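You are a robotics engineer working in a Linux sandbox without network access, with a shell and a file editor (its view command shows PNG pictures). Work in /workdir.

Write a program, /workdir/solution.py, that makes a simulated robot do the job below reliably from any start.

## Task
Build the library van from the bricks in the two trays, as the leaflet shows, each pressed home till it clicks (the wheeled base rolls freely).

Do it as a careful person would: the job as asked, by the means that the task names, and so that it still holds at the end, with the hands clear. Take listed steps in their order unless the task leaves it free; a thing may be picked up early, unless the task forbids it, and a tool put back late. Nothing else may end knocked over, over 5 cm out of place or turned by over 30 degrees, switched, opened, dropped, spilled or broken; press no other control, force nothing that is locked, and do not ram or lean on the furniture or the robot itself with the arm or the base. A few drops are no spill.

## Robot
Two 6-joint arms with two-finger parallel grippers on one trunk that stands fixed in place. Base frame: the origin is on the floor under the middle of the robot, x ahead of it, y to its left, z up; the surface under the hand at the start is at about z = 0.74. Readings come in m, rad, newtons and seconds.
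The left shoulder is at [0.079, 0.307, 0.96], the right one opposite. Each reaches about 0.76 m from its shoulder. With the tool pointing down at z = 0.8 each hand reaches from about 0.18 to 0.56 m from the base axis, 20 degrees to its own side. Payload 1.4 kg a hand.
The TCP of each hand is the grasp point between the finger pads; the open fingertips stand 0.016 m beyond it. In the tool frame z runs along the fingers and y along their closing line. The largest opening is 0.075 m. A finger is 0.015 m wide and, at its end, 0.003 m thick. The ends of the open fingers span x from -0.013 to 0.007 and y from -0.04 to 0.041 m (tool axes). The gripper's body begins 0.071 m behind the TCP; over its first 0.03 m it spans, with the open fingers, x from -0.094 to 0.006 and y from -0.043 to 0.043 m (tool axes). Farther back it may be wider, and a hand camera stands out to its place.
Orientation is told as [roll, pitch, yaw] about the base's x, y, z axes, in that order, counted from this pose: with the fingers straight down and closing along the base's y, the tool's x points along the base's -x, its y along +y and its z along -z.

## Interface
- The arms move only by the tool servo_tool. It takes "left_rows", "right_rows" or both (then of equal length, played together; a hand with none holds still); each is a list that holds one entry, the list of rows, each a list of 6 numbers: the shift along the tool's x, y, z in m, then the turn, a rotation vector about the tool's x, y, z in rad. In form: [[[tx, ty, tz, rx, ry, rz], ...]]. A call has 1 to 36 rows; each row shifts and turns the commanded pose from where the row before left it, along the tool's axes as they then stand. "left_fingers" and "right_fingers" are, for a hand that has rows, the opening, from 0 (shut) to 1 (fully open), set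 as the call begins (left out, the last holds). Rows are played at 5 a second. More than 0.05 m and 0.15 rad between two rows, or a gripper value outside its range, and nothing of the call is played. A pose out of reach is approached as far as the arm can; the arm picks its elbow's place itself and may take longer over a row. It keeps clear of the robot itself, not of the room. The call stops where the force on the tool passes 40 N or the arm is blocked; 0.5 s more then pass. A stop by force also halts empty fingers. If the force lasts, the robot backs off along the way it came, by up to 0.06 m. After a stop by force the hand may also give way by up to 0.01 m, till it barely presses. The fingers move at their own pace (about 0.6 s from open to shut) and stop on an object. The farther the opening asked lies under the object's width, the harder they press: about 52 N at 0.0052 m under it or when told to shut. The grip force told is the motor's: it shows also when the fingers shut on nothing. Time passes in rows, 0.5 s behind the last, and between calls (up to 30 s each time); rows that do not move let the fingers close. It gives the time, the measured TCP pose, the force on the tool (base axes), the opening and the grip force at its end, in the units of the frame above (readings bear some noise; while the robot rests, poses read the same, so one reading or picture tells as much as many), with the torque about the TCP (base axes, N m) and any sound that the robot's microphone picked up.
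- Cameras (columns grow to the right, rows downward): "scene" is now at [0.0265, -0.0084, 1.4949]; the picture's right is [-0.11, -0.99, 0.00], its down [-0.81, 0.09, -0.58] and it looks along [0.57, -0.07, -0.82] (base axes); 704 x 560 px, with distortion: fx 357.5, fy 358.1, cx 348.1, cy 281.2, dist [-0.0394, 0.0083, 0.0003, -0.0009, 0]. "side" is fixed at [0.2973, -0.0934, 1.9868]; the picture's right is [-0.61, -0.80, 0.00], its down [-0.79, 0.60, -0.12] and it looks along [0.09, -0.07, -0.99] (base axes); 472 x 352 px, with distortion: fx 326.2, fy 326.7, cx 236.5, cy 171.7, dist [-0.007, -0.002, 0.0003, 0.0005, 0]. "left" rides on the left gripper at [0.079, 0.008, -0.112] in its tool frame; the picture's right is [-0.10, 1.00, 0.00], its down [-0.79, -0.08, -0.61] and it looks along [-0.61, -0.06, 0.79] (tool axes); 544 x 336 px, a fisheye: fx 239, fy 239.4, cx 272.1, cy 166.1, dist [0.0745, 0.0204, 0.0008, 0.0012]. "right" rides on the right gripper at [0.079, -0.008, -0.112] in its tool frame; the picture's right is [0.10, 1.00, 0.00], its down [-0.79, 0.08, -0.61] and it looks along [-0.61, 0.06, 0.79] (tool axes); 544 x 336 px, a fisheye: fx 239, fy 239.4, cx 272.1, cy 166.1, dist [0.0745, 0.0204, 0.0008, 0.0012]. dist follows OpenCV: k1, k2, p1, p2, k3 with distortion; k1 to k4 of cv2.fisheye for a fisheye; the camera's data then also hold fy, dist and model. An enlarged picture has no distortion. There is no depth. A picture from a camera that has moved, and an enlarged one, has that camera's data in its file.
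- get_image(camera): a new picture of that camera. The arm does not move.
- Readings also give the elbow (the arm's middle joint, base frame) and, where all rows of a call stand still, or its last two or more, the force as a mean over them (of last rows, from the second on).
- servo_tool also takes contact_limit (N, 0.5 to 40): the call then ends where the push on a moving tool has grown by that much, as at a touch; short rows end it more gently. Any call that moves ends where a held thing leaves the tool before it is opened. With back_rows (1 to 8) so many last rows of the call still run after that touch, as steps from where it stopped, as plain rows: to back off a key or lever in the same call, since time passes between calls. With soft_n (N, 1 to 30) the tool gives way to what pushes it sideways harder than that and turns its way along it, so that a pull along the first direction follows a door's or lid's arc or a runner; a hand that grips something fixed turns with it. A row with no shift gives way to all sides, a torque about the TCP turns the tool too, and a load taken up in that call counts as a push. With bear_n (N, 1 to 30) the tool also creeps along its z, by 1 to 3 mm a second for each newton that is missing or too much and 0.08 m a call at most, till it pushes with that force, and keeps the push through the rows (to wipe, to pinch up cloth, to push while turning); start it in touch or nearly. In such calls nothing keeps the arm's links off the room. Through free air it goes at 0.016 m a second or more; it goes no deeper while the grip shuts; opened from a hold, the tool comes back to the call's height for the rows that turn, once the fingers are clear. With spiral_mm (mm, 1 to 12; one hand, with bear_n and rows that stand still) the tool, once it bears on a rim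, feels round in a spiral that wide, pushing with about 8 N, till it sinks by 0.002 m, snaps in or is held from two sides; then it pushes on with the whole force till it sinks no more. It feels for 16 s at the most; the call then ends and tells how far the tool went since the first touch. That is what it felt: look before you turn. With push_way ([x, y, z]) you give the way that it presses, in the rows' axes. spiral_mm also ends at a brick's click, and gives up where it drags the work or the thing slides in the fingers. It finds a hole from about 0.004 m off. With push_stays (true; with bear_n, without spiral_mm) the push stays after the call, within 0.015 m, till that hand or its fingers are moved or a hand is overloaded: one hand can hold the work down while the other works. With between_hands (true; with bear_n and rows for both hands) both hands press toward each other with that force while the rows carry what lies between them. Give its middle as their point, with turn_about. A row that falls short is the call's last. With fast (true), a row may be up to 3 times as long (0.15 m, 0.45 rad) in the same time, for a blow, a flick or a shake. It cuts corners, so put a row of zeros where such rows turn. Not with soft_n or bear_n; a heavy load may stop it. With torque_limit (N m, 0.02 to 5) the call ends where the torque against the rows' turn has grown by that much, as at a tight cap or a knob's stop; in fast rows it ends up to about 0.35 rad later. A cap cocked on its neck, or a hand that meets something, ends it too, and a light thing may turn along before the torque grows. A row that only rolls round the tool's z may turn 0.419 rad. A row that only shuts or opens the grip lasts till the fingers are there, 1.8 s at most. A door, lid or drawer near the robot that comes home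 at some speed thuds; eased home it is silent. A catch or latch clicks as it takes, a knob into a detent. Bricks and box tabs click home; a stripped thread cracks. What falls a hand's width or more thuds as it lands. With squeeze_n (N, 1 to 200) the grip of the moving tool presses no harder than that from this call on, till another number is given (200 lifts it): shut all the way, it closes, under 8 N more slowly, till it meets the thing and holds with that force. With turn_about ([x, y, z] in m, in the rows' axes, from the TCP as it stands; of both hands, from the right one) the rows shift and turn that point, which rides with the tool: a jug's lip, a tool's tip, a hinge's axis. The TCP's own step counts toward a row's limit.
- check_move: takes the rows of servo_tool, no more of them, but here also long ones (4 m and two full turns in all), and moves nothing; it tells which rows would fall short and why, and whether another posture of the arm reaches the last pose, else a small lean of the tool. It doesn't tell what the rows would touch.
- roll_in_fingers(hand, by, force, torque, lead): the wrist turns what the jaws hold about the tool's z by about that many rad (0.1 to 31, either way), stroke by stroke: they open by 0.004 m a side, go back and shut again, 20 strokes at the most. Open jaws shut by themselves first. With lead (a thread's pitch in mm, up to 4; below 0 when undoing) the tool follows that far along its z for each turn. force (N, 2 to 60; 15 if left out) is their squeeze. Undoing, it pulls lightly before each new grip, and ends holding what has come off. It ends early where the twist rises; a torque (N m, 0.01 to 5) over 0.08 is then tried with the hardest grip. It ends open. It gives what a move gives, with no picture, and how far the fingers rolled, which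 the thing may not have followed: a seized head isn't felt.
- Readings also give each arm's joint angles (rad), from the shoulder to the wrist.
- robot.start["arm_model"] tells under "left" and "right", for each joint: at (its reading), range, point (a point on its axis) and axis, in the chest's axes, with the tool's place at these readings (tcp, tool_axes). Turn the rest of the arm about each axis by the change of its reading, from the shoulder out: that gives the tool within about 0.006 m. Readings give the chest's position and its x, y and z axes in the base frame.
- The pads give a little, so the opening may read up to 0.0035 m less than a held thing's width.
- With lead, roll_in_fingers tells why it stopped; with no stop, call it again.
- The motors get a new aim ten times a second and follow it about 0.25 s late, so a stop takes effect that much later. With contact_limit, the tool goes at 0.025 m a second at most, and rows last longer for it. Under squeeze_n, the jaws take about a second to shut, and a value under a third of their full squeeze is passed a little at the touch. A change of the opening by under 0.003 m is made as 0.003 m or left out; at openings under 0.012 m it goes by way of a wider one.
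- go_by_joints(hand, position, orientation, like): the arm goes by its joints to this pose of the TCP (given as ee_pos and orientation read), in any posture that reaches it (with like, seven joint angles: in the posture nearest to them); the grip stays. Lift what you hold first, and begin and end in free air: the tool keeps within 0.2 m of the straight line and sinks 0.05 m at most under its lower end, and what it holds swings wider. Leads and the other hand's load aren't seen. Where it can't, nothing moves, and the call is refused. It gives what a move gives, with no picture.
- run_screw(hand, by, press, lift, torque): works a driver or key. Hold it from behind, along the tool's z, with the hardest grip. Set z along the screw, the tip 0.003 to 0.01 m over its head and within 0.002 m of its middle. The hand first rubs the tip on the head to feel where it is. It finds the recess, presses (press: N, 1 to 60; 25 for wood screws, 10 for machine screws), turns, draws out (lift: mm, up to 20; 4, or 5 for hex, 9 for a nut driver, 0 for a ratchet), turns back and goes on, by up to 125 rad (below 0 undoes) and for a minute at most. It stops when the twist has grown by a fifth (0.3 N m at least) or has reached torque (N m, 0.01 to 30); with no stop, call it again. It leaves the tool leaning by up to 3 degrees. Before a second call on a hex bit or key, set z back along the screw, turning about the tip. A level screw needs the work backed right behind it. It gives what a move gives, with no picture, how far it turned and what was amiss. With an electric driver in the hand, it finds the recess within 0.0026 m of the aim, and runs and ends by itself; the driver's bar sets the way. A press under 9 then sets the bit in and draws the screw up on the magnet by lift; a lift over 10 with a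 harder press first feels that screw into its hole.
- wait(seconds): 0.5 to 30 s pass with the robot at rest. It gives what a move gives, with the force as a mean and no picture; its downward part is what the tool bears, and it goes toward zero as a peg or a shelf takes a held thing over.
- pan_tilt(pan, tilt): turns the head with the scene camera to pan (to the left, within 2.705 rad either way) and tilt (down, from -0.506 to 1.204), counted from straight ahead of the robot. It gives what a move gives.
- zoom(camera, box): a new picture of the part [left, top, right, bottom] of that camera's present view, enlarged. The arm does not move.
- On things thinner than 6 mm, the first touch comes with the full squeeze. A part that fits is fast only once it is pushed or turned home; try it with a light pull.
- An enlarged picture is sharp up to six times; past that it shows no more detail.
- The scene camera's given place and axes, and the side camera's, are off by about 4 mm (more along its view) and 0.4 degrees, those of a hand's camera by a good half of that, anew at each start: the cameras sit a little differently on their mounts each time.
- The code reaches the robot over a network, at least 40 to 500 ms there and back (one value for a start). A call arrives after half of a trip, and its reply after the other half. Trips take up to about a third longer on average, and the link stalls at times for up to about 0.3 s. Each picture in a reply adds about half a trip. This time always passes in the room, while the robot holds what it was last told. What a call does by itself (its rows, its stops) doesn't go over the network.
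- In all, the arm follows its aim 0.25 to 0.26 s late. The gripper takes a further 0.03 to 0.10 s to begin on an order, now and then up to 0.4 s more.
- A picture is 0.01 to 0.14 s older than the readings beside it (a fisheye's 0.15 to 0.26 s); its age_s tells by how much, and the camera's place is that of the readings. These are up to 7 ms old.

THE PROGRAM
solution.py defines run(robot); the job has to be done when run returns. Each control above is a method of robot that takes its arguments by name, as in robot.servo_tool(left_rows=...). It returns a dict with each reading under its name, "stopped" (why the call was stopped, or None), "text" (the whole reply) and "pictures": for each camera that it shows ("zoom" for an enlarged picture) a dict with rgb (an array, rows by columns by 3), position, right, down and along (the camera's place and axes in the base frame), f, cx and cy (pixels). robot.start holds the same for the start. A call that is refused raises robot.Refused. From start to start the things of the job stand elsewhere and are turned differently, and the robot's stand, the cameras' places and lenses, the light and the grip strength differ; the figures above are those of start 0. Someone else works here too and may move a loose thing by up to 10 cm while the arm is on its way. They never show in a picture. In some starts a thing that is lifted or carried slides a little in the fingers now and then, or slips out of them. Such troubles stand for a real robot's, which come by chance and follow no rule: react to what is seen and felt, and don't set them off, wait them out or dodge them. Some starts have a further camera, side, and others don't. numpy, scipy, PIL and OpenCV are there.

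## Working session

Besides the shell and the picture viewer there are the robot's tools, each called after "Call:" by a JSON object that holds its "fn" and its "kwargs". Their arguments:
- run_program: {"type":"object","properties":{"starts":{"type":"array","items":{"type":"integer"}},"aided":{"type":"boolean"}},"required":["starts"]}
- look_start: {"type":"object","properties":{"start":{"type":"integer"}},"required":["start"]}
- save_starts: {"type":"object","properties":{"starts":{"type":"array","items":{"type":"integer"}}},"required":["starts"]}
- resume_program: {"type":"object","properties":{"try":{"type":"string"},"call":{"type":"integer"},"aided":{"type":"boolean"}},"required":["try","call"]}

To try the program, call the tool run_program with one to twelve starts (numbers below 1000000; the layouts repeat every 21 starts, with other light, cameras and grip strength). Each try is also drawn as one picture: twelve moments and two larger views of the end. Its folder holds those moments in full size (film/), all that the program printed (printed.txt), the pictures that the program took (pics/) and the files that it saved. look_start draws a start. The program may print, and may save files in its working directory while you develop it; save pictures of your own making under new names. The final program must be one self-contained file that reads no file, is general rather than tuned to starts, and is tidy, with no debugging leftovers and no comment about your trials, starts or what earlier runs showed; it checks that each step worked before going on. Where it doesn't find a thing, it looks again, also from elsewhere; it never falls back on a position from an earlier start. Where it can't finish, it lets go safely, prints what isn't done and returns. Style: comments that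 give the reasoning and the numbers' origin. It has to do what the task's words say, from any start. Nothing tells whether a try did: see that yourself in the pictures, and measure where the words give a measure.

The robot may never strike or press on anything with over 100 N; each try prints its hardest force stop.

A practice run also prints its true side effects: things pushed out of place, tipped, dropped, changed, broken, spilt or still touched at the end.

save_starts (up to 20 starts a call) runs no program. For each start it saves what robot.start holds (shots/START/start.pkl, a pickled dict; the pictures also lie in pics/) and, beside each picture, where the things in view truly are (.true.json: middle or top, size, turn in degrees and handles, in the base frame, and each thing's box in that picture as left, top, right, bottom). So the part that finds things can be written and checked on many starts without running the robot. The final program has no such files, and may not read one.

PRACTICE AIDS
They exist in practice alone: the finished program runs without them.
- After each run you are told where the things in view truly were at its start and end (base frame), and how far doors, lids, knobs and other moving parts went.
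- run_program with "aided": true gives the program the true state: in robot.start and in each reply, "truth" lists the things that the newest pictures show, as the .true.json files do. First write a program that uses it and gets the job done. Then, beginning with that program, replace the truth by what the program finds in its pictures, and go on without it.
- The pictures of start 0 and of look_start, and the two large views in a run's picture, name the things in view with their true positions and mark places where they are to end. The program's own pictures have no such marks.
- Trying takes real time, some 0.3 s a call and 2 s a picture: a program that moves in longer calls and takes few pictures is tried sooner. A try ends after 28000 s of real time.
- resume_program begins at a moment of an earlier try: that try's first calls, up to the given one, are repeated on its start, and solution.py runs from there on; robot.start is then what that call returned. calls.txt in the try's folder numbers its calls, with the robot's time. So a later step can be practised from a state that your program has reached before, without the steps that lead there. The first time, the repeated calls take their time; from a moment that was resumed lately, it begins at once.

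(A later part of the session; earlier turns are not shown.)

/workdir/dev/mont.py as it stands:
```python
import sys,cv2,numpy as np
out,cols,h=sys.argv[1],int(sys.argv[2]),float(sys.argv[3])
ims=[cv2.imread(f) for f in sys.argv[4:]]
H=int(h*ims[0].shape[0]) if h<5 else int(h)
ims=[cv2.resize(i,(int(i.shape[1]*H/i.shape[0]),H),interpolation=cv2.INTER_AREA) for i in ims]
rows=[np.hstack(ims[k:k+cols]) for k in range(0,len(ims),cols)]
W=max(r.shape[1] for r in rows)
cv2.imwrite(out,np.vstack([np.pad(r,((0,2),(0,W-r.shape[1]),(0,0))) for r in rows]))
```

View /workdir/runs/053_start158/film.png

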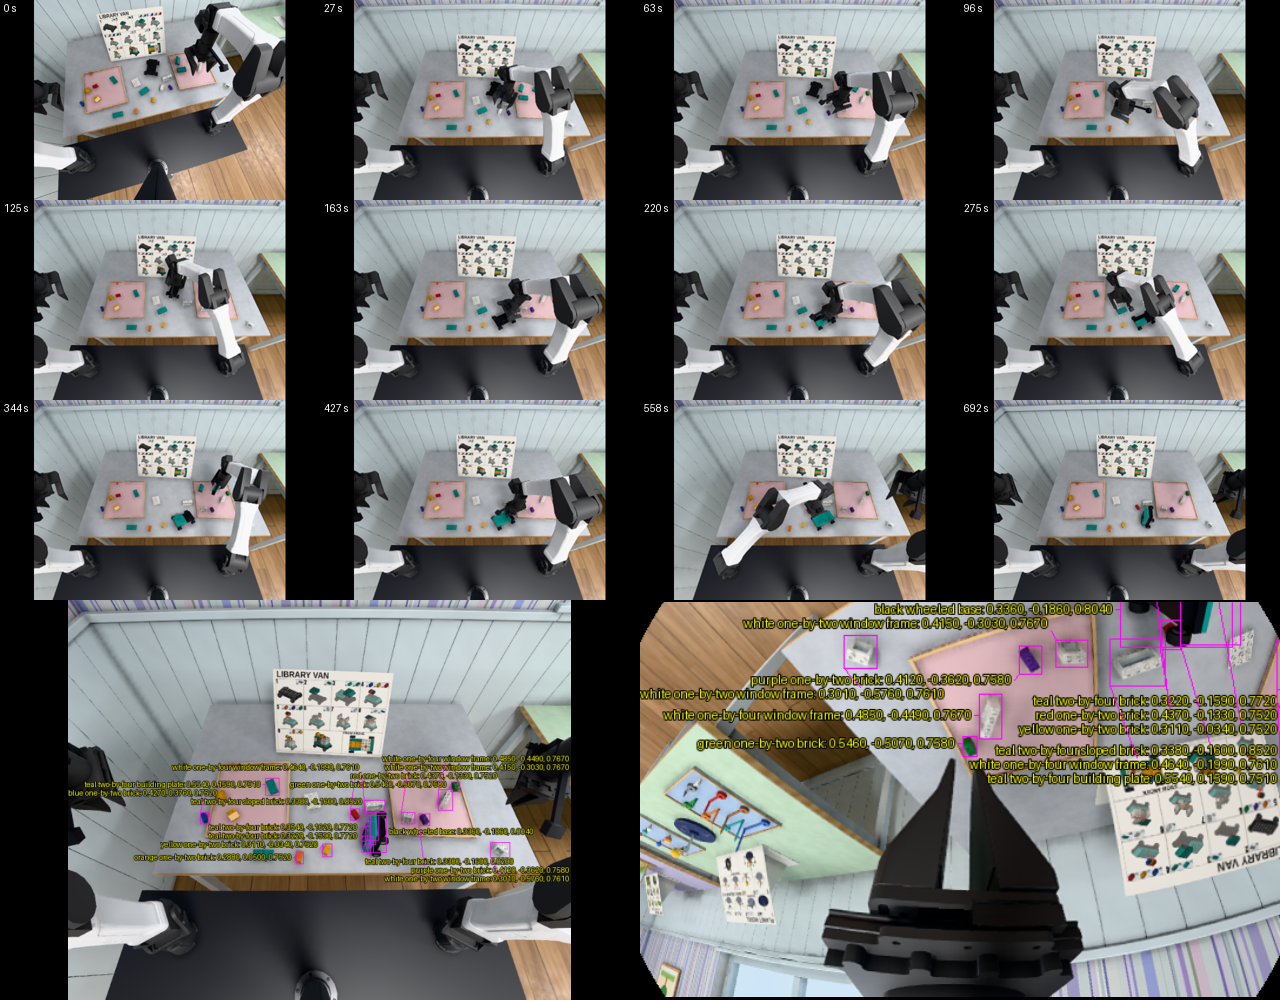

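```bash
cd /workdir && ls runs/053_start158/pics | grep png | sort -n | tr '\n' ' ' | cut -c1-6000; echo; awk '{printf "%s:%s:%s ", $1,$2,$4}' runs/053_start158/calls.txt | cut -c5000-12000; ls src dev; wc -l src/*.py
```

```text
000_left.png 000_right.png 000_scene.png 000_side.png 005_scene.png 006_zoom.png 007_zoom.png 008_zoom.png 009_zoom.png 010_zoom.png 011_zoom.png 012_zoom.png 013_zoom.png 014_zoom.png 016_zoom.png 019_zoom.png 021_zoom.png 024_zoom.png 029_zoom.png 032_zoom.png 037_zoom.png 041_zoom.png 043_zoom.png 046_zoom.png 051_zoom.png 053_zoom.png 058_zoom.png 061_zoom.png 063_zoom.png 066_zoom.png 068_zoom.png 073_zoom.png 075_zoom.png 080_zoom.png 083_zoom.png 085_zoom.png 087_zoom.png 090_zoom.png 092_zoom.png 097_zoom.png 101_zoom.png 106_zoom.png 108_zoom.png 110_zoom.png 113_zoom.png 117_zoom.png 121_zoom.png 122_zoom.png 124_zoom.png 126_zoom.png 129_zoom.png 131_zoom.png 133_zoom.png 135_zoom.png 139_zoom.png 142_zoom.png 145_zoom.png 148_zoom.png 150_zoom.png 161_zoom.png 164_zoom.png 175_zoom.png 177_zoom.png 180_zoom.png 184_zoom.png 186_zoom.png 187_zoom.png 189_zoom.png 192_zoom.png 194_zoom.png 196_zoom.png 198_zoom.png 200_zoom.png 202_zoom.png 206_zoom.png 209_zoom.png 212_zoom.png 214_zoom.png 216_zoom.png 225_zoom.png 228_zoom.png 230_zoom.png 232_zoom.png 236_zoom.png 238_zoom.png 243_zoom.png 245_zoom.png 247_zoom.png 249_zoom.png 254_zoom.png 256_zoom.png 257_zoom.png 259_zoom.png 261_zoom.png 263_zoom.png 265_zoom.png 268_zoom.png 271_zoom.png 274_zoom.png 277_zoom.png 279_zoom.png 281_zoom.png 290_zoom.png 292_zoom.png 294_zoom.png 300_zoom.png 302_zoom.png 306_zoom.png 308_zoom.png 310_zoom.png 314_zoom.png 317_zoom.png 318_zoom.png 320_zoom.png 322_zoom.png 324_zoom.png 326_zoom.png 328_zoom.png 330_zoom.png 332_zoom.png 334_zoom.png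 337_zoom.png 339_zoom.png 342_zoom.png 345_zoom.png 348_zoom.png 352_zoom.png 354_zoom.png 358_zoom.png 361_zoom.png 366_zoom.png 369_zoom.png 371_zoom.png 372_zoom.png 374_zoom.png 375_zoom.png 377_zoom.png 386_zoom.png 387_zoom.png 388_zoom.png 389_zoom.png 390_zoom.png 391_zoom.png 392_zoom.png 393_zoom.png 395_zoom.png 396_zoom.png 397_zoom.png 398_zoom.png 399_zoom.png 400_zoom.png 401_zoom.png 402_zoom.png 405_zoom.png 406_zoom.png 407_zoom.png 408_zoom.png 409_zoom.png 410_zoom.png 411_zoom.png 412_zoom.png 414_zoom.png 415_zoom.png 416_zoom.png 417_zoom.png 418_zoom.png 419_zoom.png 420_zoom.png 421_zoom.png 423_zoom.png 424_zoom.png 425_zoom.png 426_zoom.png 427_zoom.png 428_zoom.png 429_zoom.png 430_zoom.png 433_zoom.png 434_zoom.png 435_zoom.png 436_zoom.png 437_zoom.png 438_zoom.png 439_zoom.png 440_zoom.png 442_zoom.png 443_zoom.png 444_zoom.png 445_zoom.png 446_zoom.png 447_zoom.png 448_zoom.png 449_zoom.png 451_zoom.png 452_zoom.png 453_zoom.png 454_zoom.png 455_zoom.png 456_zoom.png 457_zoom.png 458_zoom.png 

vo_tool 278:476.7:zoom 279:476.9:zoom 280:480.2:servo_tool 281:480.3:zoom 282:483.1:servo_tool 283:483.2:zoom 284:485.8:servo_tool 285:485.9:zoom 286:488.6:servo_tool 287:488.7:zoom 288:491.5:servo_tool 289:491.5:zoom 290:494.4:servo_tool 291:494.4:zoom 292:497.4:servo_tool 293:497.4:zoom 294:500.2:servo_tool 295:500.3:zoom 296:503.1:servo_tool 297:503.1:zoom 298:505.9:servo_tool 299:505.9:zoom 300:508.3:servo_tool 301:511.3:servo_tool 302:511.4:zoom 303:513.0:servo_tool 304:514.3:servo_tool 305:514.4:zoom 306:516.2:servo_tool 307:518.7:servo_tool 308:518.9:zoom 309:524.7:servo_tool 310:529.7:servo_tool 311:529.8:zoom 312:532.4:servo_tool 313:532.5:zoom 314:535.0:servo_tool 315:536.5:servo_tool 316:538.7:servo_tool 317:538.7:zoom 318:546.7:servo_tool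 319:551.4:servo_tool 320:551.5:zoom 321:554.1:servo_tool 322:555.7:servo_tool 323:558.3:servo_tool 324:558.3:zoom 325:566.1:servo_tool 326:572.3:servo_tool 327:572.4:zoom 328:575.1:servo_tool 329:575.2:zoom 330:575.3:zoom 331:578.6:servo_tool 332:578.6:zoom 333:578.7:zoom 334:581.7:servo_tool 335:581.7:zoom 336:584.1:servo_tool 337:586.1:servo_tool 338:587.9:servo_tool 339:589.5:servo_tool 340:592.0:servo_tool 341:598.4:servo_tool 342:599.5:pan_tilt 343:599.5:zoom 344:599.6:zoom 345:599.7:zoom 346:599.8:zoom 347:599.8:zoom 348:599.9:zoom 349:600.0:zoom 350:600.1:zoom 351:613.0:pan_tilt 352:613.0:zoom 353:613.1:zoom 354:613.2:zoom 355:613.3:zoom 356:613.4:zoom 357:613.5:zoom 358:613.6:zoom 359:613.6:zoom 360:626.2:pan_tilt 361:626.2:zoom 362:626.3:zoom 363:626.4:zoom 364:626.5:zoom 365:626.5:zoom 366:626.6:zoom 367:626.7:zoom 368:626.8:zoom 369:639.4:pan_tilt 370:639.4:zoom 371:639.5:zoom 372:639.6:zoom 373:639.7:zoom 374:639.8:zoom 375:639.8:zoom 376:639.9:zoom 377:640.0:zoom 378:652.3:pan_tilt 379:652.4:zoom 380:652.4:zoom 381:652.5:zoom 382:652.6:zoom 383:652.7:zoom 384:652.8:zoom 385:652.8:zoom 386:652.9:zoom 387:665.2:pan_tilt 388:665.3:zoom 389:665.3:zoom 390:665.4:zoom 391:665.5:zoom 392:665.6:zoom 393:665.7:zoom 394:665.7:zoom 395:665.8:zoom 396:677.9:pan_tilt 397:678.0:zoom 398:678.0:zoom 399:678.1:zoom 400:678.2:zoom 401:678.3:zoom 402:678.4:zoom 403:678.5:zoom 404:678.5:zoom 405:691.5:pan_tilt 406:691.5:zoom 407:691.6:zoom 408:691.7:zoom 409:691.8:zoom 410:691.8:zoom 411:692.1:zoom 412:692.2:zoom 413:692.3:zoom 
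dev:
__pycache__
a10.py
a11.py
a12.py
a13.py
a2.py
a3.py
a4.py
a5.py
a6.py
a7.py
a8.py
a9.py
b3.png
b5.png
bias.py
build.py
c1.pkl
c1.py
c2.py
c3.pkl
c3.py
c4.py
c5.py
c6.py
c7.py
dry.py
e1.py
e10.py
e11.py
e12.py
e13.py
e14.py
e15.py
e16.py
e17.py
e18.py
e19.py
e2.py
e20.py
e21.py
e22.py
e23.py
e24.py
e25.py
e26.py
e27.py
e28.py
e29.py
e3.py
e30.py
e31.py
e32.py
e33.py
e34.py
e35.py
e36.py
e37.py
e38.py
e39.py
e4.py
e40.py
e41.py
e42.py
e43.py
e44.py
e45.py
e5.py
e6.py
e7.py
e8.py
e9.py
ed.py
ends.sh
f1.py
f2.py
fingers.pkl
go.py
gom.py
gox.py
h.py
header.txt
j1.py
j2.py
j3.py
k1.py
kin0.py
lib.py
m1.png
m2.png
m3.py
m4.py
m5.py
mont.py
n.sh
p1.py
plot.py
pr.py
q1.py
r9.py
s1.py
s2.py
s3.py
s50.py
s51.py
slides.py
spy.py
src_v1
src_v10
src_v2
src_v3
src_v4
src_v5
src_v6
src_v7
src_v8
src_v9
surveys
t1.py
t10.py
t11.py
t12.py
t2.py
t3.py
t4.py
t40.py
t41.py
t42.py
t43.py
t5.py
t50.py
t51.py
t52.py
t6.py
t7.py
t8.py
t9.py
util.py
v1.py
v2.py
v3.py
v4.py
v5.py
v6.py
w1.py
w2.py
w3.py
w4.py
w5.py
w6.py
w7.py
w8.py
x1.py
x2.py
x3.py
x4.py
x5.py
x6.py

src:
10_math.py
20_shapes.py
25_gripper.py
30_vision.py
35_survey.py
40_arm.py
45_hand.py
50_plan.py
60_work.py
70_fetch.py
80_mount.py
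90_run.py
    98 src/10_math.py
   296 src/20_shapes.py
    34 src/25_gripper.py
   231 src/30_vision.py
   390 src/35_survey.py
   224 src/40_arm.py
   168 src/45_hand.py
   149 src/50_plan.py
   290 src/60_work.py
   327 src/70_fetch.py
   417 src/80_mount.py
   209 src/90_run.py
  2833 total
```

```bash
cd /workdir && d=runs/053_start158/pics && python dev/mont.py /tmp/m.png 4 0.85 $d/352_zoom.png $d/354_zoom.png $d/358_zoom.png $d/361_zoom.png $d/366_zoom.png $d/369_zoom.png $d/371_zoom.png $d/372_zoom.png $d/374_zoom.png $d/375_zoom.png $d/377_zoom.png $d/388_zoom.png
```

```text
(no output)
```

View /tmp/m.png

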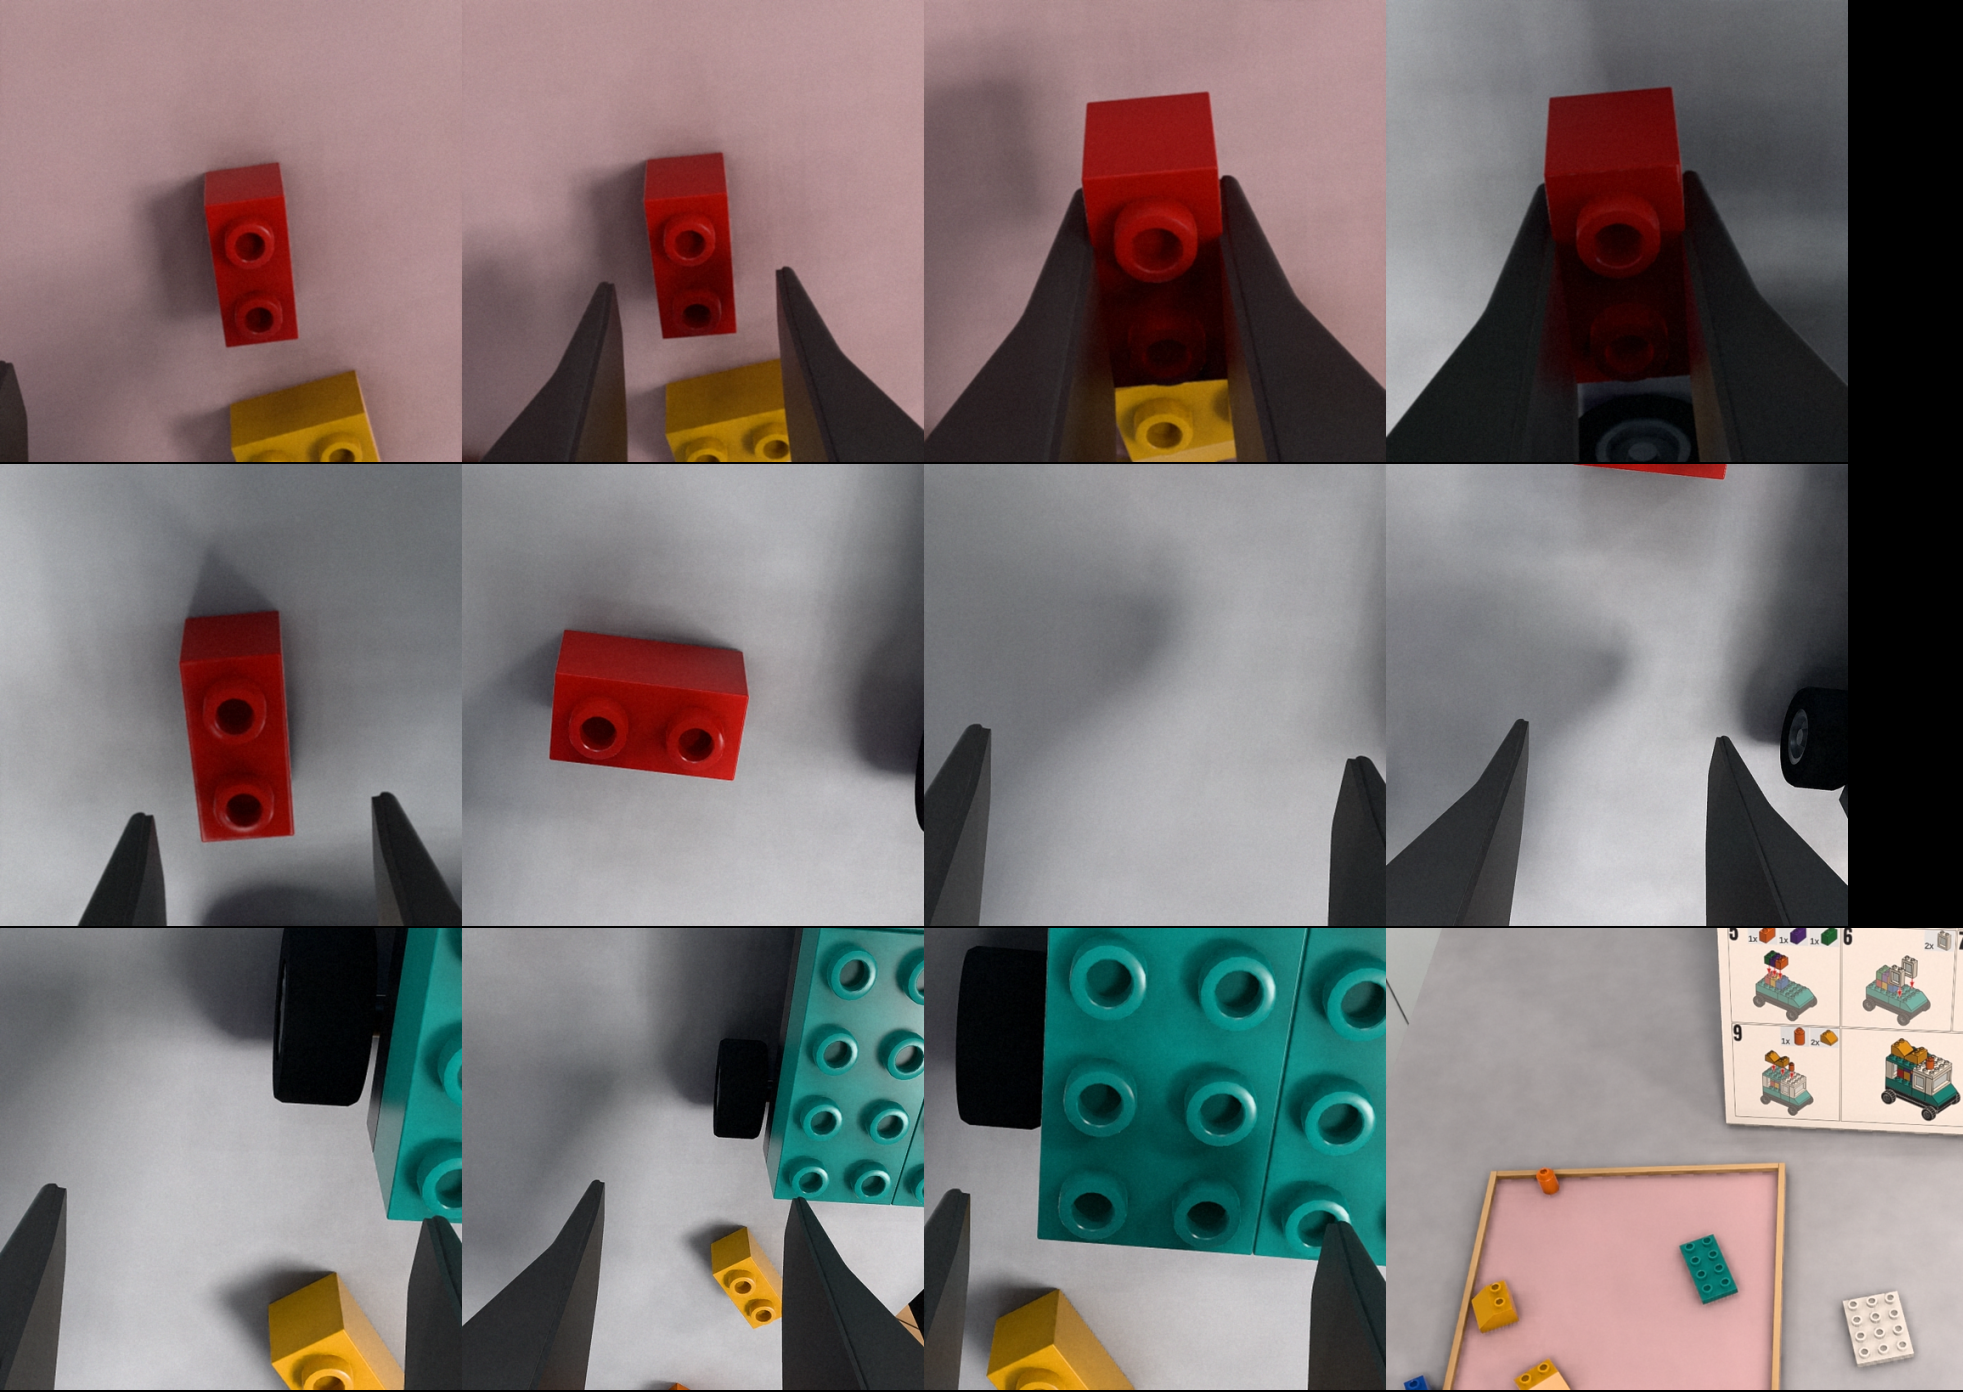

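```bash
cd /workdir && cat src/70_fetch.py
```

```text
# ---------------------------------------------------------------------------
# Moving parts to where they are needed
# ---------------------------------------------------------------------------

HANDY_REACH = 0.35      # from its shoulder, an arm is steadiest about here
STEADY_REACH = 0.41     # with the van's middle farther out, the arm sways over its far side
FAR, PULL = 0.62, 0.045     # past this reach only tilted grips are left; how far such a part is pulled in
NUDGE = 0.025           # takes a part off a rim and leaves room for a finger
AWKWARD = 6.5           # a grip that costs more is tilted, leaning and skewed all at once, or has failed
# Half length and width of the patch kept free for the van: room to roll, and for the fingers.
SITE = np.array([0.105, 0.07])


def ease(hand, tools):
    """Slack (rad) left at these poses and on the way back from them; under 0 they won't do."""
    joints = hand.joints_for(tools)
    slack = np.minimum(hand.link.slack(joints) - 0.06, hand.slack(tools @ shift(z=-FIRST_LOOK)) - 0.02)
    # Where an upright tool would sway, a tilted one has to do: that brings the wrist nearer.
    return np.where((tools[..., 2, 2] < -0.99) & (hand.link.sway(joints) > 1.2 * MM), -1, slack)


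class Porter(Bench):
    """Plans which hand takes a part by which grip, and where it sets it down."""

    def __init__(self, robot):
        super().__init__(robot)
        self.builder = None     # the hand that mounts the parts
        self.site = None        # where the van is to stand

    def times_failed(self, hand, tools):
        """For each of these poses, how many grips within 20 mm and 12 degrees of it have gone wrong."""
        near = pose(np.full((3, 3), 0.2), [0.02] * 3) + MM
        return sum((np.abs(tools[:, None] - tried) < near).all((2, 3)).any(1)
                   for other, tried in self.failures if other is hand) + np.zeros(len(tools))

    def ways_to_take(self, part, hands, grips, obstacles):
        """(cost, hand, grip) of the ways that are in reach, have room and have not failed twice; the best first."""
        tools = part.frame @ np.array([grip.tool for grip in grips])
        costs = np.array([grip.cost for grip in grips]) + (lean_costs(part, grips) if part.leaning else 0)
        ways = [(cost + 0.06 / (slack + 0.04) + sway / MM + 4 * failed, hand, grip, sway) for hand in hands
                for grip, cost, slack, sway, failed in zip(grips, costs, ease(hand, tools),
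                                                           hand.link.sway(hand.joints_for(tools)),
                                                           self.times_failed(hand, tools))
                if slack > 0 and failed < 2 and cost < np.inf]
        for cost, hand, grip, sway in sorted(ways, key=lambda way: way[0])[:250]:
            room = self.opening_for(part.frame @ grip.tool, grip.width, obstacles)[1]
            if room > LEAST_ROOM:
                yield cost + max(0, 1 - (room - sway) / (5 * MM)) * 3, hand, grip

    def on_site(self, points, margin=0.0):
        site = self.van.frame if self.van_stands_well() else self.site
        return (np.abs(apply(inverse(site), points)[..., :2]) < SITE + margin).all(-1)

    def free_places(self, part, obstacles, shunned=None, lying=None):
        """Poses on the table or in a tray with room around them, and what each costs.

        The part lies on the same side as now, or as in the given pose.
        """
        lying = part.shape.set_on(0, part.shape.rests[part.rest] if lying is None else lying)
        lying = shift(*-apply(lying, part.shape.middle)[:2]) @ lying
        spots = np.array([(x, y, TABLE + 9 * MM) for x in np.arange(self.furniture.front + 0.035, 0.6, 0.015)
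                          for y in np.arange(-0.42, 0.421, 0.015)])
        radius = np.linalg.norm(apply(lying, part.shape.corners)[:, :2], axis=1).max()
        spare = np.minimum(obstacles.distance(spots, 0.08), spots[:, 0] - self.furniture.front - 0.01) - radius
        fit = (spare > 5 * MM) & ~self.on_site(spots, radius - 3 * MM)
        if shunned is not None:
            fit &= np.linalg.norm(spots[:, None, :2] - shunned[:, :2], axis=2).min(1) > 0.06 + radius
        spots, spare = spots[fit], spare[fit]
        costs = (np.abs(self.builder.link.reach(spots) - HANDY_REACH) / 0.07) ** 2 - np.minimum(spare, 0.025) / 0.012
        costs += np.linalg.norm(spots - part.middle, axis=1) / 0.4
        yaws = np.array([spin(z=yaw * DEG) for yaw in range(0, 360, 15)]) @ lying
        places = np.array([shift(x, y, self.furniture.level((x, y))) for x, y, _ in spots]).reshape(-1, 1, 4, 4) @ yaws
        return places.reshape(-1, 4, 4), np.repeat(costs, len(yaws))

    def places_for_builder(self, part, grips, obstacles):
        """The free places from which the builder reaches the part with one of these grips."""
        places, costs = self.free_places(part, obstacles)
        slack = np.max([ease(self.builder, places @ grip.tool) for grip in grips[:8]], 0)
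        fit = slack > 0.02
        return places[fit], costs[fit] + 0.06 / (slack[fit] + 0.02)

    def plan_carry(self, part, ways, places, costs, obstacles, grips_after=None):
        """The best (hand, grip, place) that has room at the place, also for one of the grips after."""
        if not ways or not len(places):
            return None
        tools = [inverse(squared(inverse(grip.tool), part.shape)) for _, _, grip in ways]
        slack = np.array([ease(hand, places @ tool) for (_, hand, _), tool in zip(ways, tools)])
        totals = np.add.outer([cost for cost, _, _ in ways], costs) + 0.03 / (np.abs(slack) + 0.02)
        totals[slack <= 0] = np.inf
        for _ in range(min(200, (slack > 0).sum())):
            way, index = np.unravel_index(totals.argmin(), totals.shape)
            (_, hand, grip), there = ways[way], Part(part.colour, part.kind, places[index])
            if self.opening_for(there.frame @ tools[way], grip.width, obstacles)[1] >= LEAST_ROOM + MM and (
                    grips_after is None or any(self.ways_to_take(there, [self.builder], grips_after, obstacles))):
                return hand, grip, there.frame
            # What is in the way there may well be in the way of the neighbouring plans.
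            totals += 0.2 * (np.linalg.norm((places - there.frame)[:, :2, 3], axis=1) < 0.02)
            totals[way, index] = np.inf
        return None

    def some_ways(self, part, obstacles):
        """A choice of ways to take a part, with each hand that can."""
        grips = grips_for(part.kind, part.rest)
        if part.leaning:    # an upright tool is then steeply tilted against the part
            grips = grips + grips_for(part.kind, part.rest, (-25, -35, -45))
        return [way for hand in self.hands
                for way in itertools.islice(self.ways_to_take(part, [hand], grips, obstacles), 30)]

    def carry(self, part, plan):
        hand, grip, place = plan
        self.pick(hand, part, grip)
        self.put_down(hand, place, place @ inverse(squared(inverse(grip.tool), part.shape)))

    def set_aside(self, hand, grips_after=None):
        """Set the held part down: best where the builder can take it anew, at worst where it came from."""
        part, obstacles = hand.held, self.obstacles(hand.held)
        way = [(0, hand, Grip(inverse(hand.hold), min(hand.opening, 4 * PITCH), 0))]
        plan = grips_after and self.plan_carry(part, way, *self.places_for_builder(part, grips_after, obstacles),
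                                               obstacles, grips_after)
        plan = plan or self.plan_carry(part, way, *self.free_places(part, obstacles), obstacles)
        place = plan[2] if plan else hand.taken_at @ hand.hold
        self.put_down(hand, place, place @ inverse(hand.hold))

    def in_the_way(self, part, tools, width):
        """The other loose parts that the gripper would come near at these poses."""
        return [other for other in self.parts if other not in (part, self.van)
                and any(self.opening_for(tool, width, Obstacles(other.shape.box.moved(other.frame)))[1]
                        < LEAST_ROOM + 1.5 * MM for tool in tools)]

    def clear_away(self, part, shunned, depth=0):
        """Move a part to some place that is off the site and away from these points."""
        obstacles = self.obstacles(part)
        plan = self.plan_carry(part, self.some_ways(part, obstacles),
                               *self.free_places(part, obstacles, shunned), obstacles)
        if plan:
            return self.carry(part, plan)
        if depth < 2:
            for _, _, grip in self.some_ways(part, self.obstacles(part, loose=False))[:1]:
                for other in self.in_the_way(part, [part.frame @ grip.tool], grip.width)[:1]:
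                    return self.clear_away(other, np.vstack([shunned, part.middle]), depth + 1)
        if self.nudge(part, obstacles):
            return None
        self.failures.clear()       # they may have been chance
        raise Trouble(f"the {part} cannot be moved out of the way")

    def nearest_hand(self, part):
        return min(self.hands, key=lambda hand: hand.link.reach(part.middle))

    def pull_nearer(self, part, obstacles):
        """Hook a stud with the fingertips and slide the part toward the shoulder; False if that can't be done.

        Over the part the tool can tilt more than beside it, and so it reaches farther.
        """
        hand, fork = self.nearest_hand(part), 4 * MM    # opened this far, the tips centre on the stud
        outward = unit((part.middle - hand.link.points[0]) * (1, 1, 0))
        pull = shift(*-PULL * outward)
        if (part.rest or part.kind.startswith("window")
                or obstacles.distance(apply(pull @ part.frame, part.shape.corners)).min() < 0):
            return False    # it would roll, tip over or get caught
        # Pulled by a near stud in line with its middle, it follows without turning much.
        stud = min(apply(part.frame, part.shape.studs),
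                   key=lambda stud: abs(np.cross(stud - part.middle, outward)[2]) + 0.5 * stud @ outward)
        for beyond, tilt in itertools.product((8 * MM, 2 * MM), (40, 44, 48, 52, 55)):
            tool = pose(pointing(math.atan2(outward[1], outward[0]), tilt * DEG), stud + beyond * outward)
            tool = tool @ shift(x=-FINGER_FRONT, z=-FINGERTIP)
            if ease(hand, shift(*3 * MM * outward) @ tool) > 0 and obstacles.room(tool, fork) > LEAST_ROOM:
                break
        else:
            return False
        note("PULL", hand=hand.name, part=str(part), beyond=beyond, tilt=tilt)
        on_part = inverse(part.frame) @ tool
        self.travel(hand, hand.joints_for(shift(z=0.015) @ tool @ shift(z=-0.04)), FULL_OPENING)
        for reach in (0.015, 5 * MM):
            self.locate(hand, part, reach)
            hand.glide(shift(z=0.015) @ part.frame @ on_part @ shift(z=-0.01))
        hand.set_fingers(fork)
        tool = part.frame @ on_part
        hand.glide(shift(z=0.012) @ tool)
        tool = shift(z=-2 * MM) @ tool      # so that the tips bear lightly on the top
        hand.glide(tool, step=0.003, free=False)
        note("  on it", miss=inverse(tool) @ hand.tool, force=hand.force)
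        hand.glide(shift(*-(PULL + beyond - STUD_RADIUS) * outward) @ tool, step=0.004, free=False)
        note("  pulled", miss=inverse(pull @ tool) @ hand.tool, force=hand.force)
        hand.glide(shift(z=0.03) @ hand.tool)
        hand.set_fingers(FULL_OPENING)
        # It is looked for halfway, as it may have come all the way or not at all.
        part.frame, part.seen_as = shift(*-PULL / 2 * outward) @ part.frame, None
        self.locate(hand, part, 0.03)
        return True

    def nudge(self, part, obstacles):
        """Push a cramped or leaning part out into the open with shut fingers; False if that can't be done."""
        points = apply(part.frame, box_points(part.shape.box.hulls[0], 5 * MM))
        outline, pushes = points * (1, 1, 0) + (0, 0, TABLE + TRAY_FLOOR), []
        if part.perched or part is self.van or obstacles.distance(outline).min() > 8 * MM:
            return False
        for heading, yaw, tilt in itertools.product(range(0, 360, 30), range(0, 360, 90), (0, 20, -20, 35, -35)):
            way = spin(z=heading * DEG)[:3, 0]
            halfway, spare = (obstacles.distance(outline + share * NUDGE * way).min() for share in (0.6, 1))
            if halfway < 0 or spare < 8 * MM or not self.furniture.on_table(*(part.middle + NUDGE * way)[:2], 0.025):
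                continue
            run_up = ((part.middle - points) @ way).max() + 0.016
            for height in np.arange(part.bottom + 4 * MM, points[:, 2].max() - 5 * MM, 3 * MM):
                tool = pose(pointing((heading + yaw) * DEG, tilt * DEG), (*part.middle[:2], height))
                tools = np.array([shift(*way * (gone - run_up)) @ tool @ shift(z=-FINGERTIP)
                                  for gone in np.linspace(0, NUDGE + 0.011, 4)])
                hand = max(self.hands, key=lambda hand: ease(hand, tools).min())
                if ease(hand, tools).min() > 0 and min(obstacles.room(tool, 0) for tool in tools) > 4 * MM:
                    pushes.append((spare / MM - abs(tilt) / 10, hand, tools[[0, -1]]))
                    break
        if not pushes:
            return False
        _, hand, tools = max(pushes, key=lambda push: push[0])
        note("NUDGE", hand=hand.name, part=str(part), start=tools[0], end=tools[1])
        middle = part.middle
        self.travel(hand, hand.joints_for(shift(z=0.015) @ tools[0] @ shift(z=-FIRST_LOOK)), FULL_OPENING)
        self.locate(hand, part, 0.015)
        start, end = shift(*part.middle - middle) @ tools
        hand.poise(start @ shift(z=-LAST_LOOK), start, 0)
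        hand.glide(start, step=0.005, free=False)
        note("  behind", miss=inverse(start) @ hand.tool, force=hand.force)
        hand.glide(end, step=0.004, free=False)
        note("  pushed", miss=inverse(end) @ hand.tool, force=hand.force)
        hand.glide(hand.tool @ shift(z=-FIRST_LOOK))
        hand.set_fingers(FULL_OPENING)
        pushed = shift(*NUDGE * unit((end - start)[:3, 3])) @ part.frame
        part.frame, part.seen_as = self.furniture.settled(part.shape, pushed), None
        self.locate(hand, part, 0.03)
        return True

    def bring(self, part, targets, grips_after=None):
        """One move that gets a part to one of its targets, or makes that easier.

        targets(obstacles) gives places and their costs.
        """
        obstacles = self.obstacles(part)
        ways = self.some_ways(part, obstacles)
        if self.nearest_hand(part).link.reach(part.middle) > FAR and all(cost > AWKWARD for cost, _, _ in ways):
            if self.pull_nearer(part, obstacles):
                return None
        if part.leaning and all(cost > AWKWARD for cost, _, _ in ways) and self.nudge(part, obstacles):
            return None
        plan = self.plan_carry(part, ways, *targets(obstacles), obstacles, grips_after)
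        if plan:
            return self.carry(part, plan)
        # Would it work without the other loose parts? Then one of them has to go.
        fixed = self.obstacles(part, loose=False)
        plan = self.plan_carry(part, self.some_ways(part, fixed), *targets(fixed), fixed, grips_after)
        if plan:
            _, grip, place = plan
            near = [other for other in self.parts if other not in (part, self.van)
                    and np.linalg.norm((other.frame - place)[:2, 3]) < 0.1]
            near.sort(key=lambda other: np.linalg.norm((other.frame - place)[:2, 3]))
            for other in (near if ways else self.in_the_way(part, [part.frame @ grip.tool], grip.width))[:1]:
                return self.clear_away(other, np.array([part.middle, place[:3, 3]]))
        # Else halfway: to where a hand can take it from straight above.
        plan = self.plan_carry(part, ways, *self.free_places(part, obstacles, part.middle[None]), obstacles)
        if plan:
            return self.carry(part, plan)
        if self.nudge(part, obstacles):
            return None
        self.failures.clear()
        raise Trouble(f"no hand can take the {part}")

    def turn_over(self, part):
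        """One move toward standing a fallen part upright.

        The table lets the tool tilt by about 45 degrees either way, which rolls the
        part nearly onto its next side; it drops the rest of the way as it is let go.
        """
        obstacles, grips = self.obstacles(part), rolling_grips(part)
        ways = [] if part.leaning else list(itertools.islice(self.ways_to_take(part, self.hands, grips, obstacles), 30))
        for angle, way in sorted(itertools.product((90, 84, 78), ways), key=lambda pair: pair[1][0] - pair[0] / 3):
            lying = part.shape.set_on(TABLE, rolled(part, way[2], angle))
            if Obstacles(Solids()).room(lying @ way[2].tool, way[2].width + 0.014) > LEAST_ROOM + MM:
                plan = self.plan_carry(part, [way], *self.free_places(part, obstacles, lying=lying), obstacles)
                if plan:
                    return self.carry(part, plan)
        return self.bring(part, lambda obstacles: self.places_for_builder(part, grips, obstacles), grips)

    def choose_site(self):
        """Pick the builder and the van's place.

        The van stands across that arm's reach. The arm comes down on an arc, and
        so pushes sideways on the wheels, where they do not roll.
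        """
        furniture, fixed, sites = self.furniture, Obstacles(self.furniture.solids), []
        loose = np.array([part.middle for part in self.parts if part is not self.van]).reshape(-1, 3)
        outline = box_points(box_corners((-0.08, -0.047, 5 * MM), (0.08, 0.047, 6 * MM)), 0.01)
        for hand, x, y in itertools.product(self.hands, np.arange(0.28, 0.52, 0.01), np.arange(-0.4, 0.401, 0.01)):
            shoulder, reach = hand.link.points[0], hand.link.reach(np.array([x, y, 0]))
            level = furniture.level((x, y))
            self.site = flat(x, y, level, math.atan2(y - shoulder[1], x - shoulder[0]) + math.pi / 2)
            points = apply(self.site, outline)
            if (not 0.3 < reach < 0.47 or points[:, 0].min() < furniture.front + 0.02
                    or fixed.distance(points).min() < 5 * MM):
                continue
            # Parts on the site or out of this hand's reach cost a move each, and the middle is
            # needed for handing parts over. A tray only serves if the free table is too far off.
            moves = self.on_site(loose, 0.015).sum() + 0.5 * (hand.link.reach(loose) > 0.47).sum()
            cost = ((reach - HANDY_REACH) / 0.04) ** 2 + 0.6 * moves - min(y * np.sign(shoulder[1]), 0.2) / 0.03
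            sites.append((cost + 10 * (level > TABLE) + 20 * (reach > STEADY_REACH), hand, self.site))
        if not sites:
            raise Trouble("there is no room for the van")
        _, self.builder, self.site = min(sites, key=lambda site: site[0])
        note("SITE", hand=self.builder.name, site=self.site, reach=float(self.builder.link.reach(self.site[:3, 3])))

    def van_stands_well(self):
        """Once it is built on, the van is only carried back if it has gone far or to the table's edge,
        and if it still fits in the gripper."""
        miss, leeway = inverse(self.site) @ self.van.frame, 2.5 if self.mounted else 1
        wheels = apply(self.van.frame, [(x, y * WHEEL_FACES[1], 0) for x in (-AXLE, AXLE) for y in (-1, 1)])
        return (np.abs([miss[0, 3] / 0.025, miss[1, 3] / 0.015, miss[1, 0] / math.sin(9 * DEG)]).max() < leeway
                and wheels[:, 0].min() > self.furniture.front + 3 * MM or self.van.shape.high[2] > 0.102)

    def prepare_site(self):
        """One move toward having the van alone on its site; False if it is there already."""
        for part in sorted(self.parts, key=lambda part: np.linalg.norm(part.middle - self.site[:3, 3])):
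            if part is not self.van and self.on_site(apply(part.frame, part.shape.corners), -8 * MM).any():
                self.clear_away(part, self.site[None, :3, 3])
                return True
        if self.van_stands_well():
            return False
        self.bring(self.van, lambda _: (np.array([self.site, self.site @ spin(z=math.pi)]), np.zeros(2)))
        return True
```

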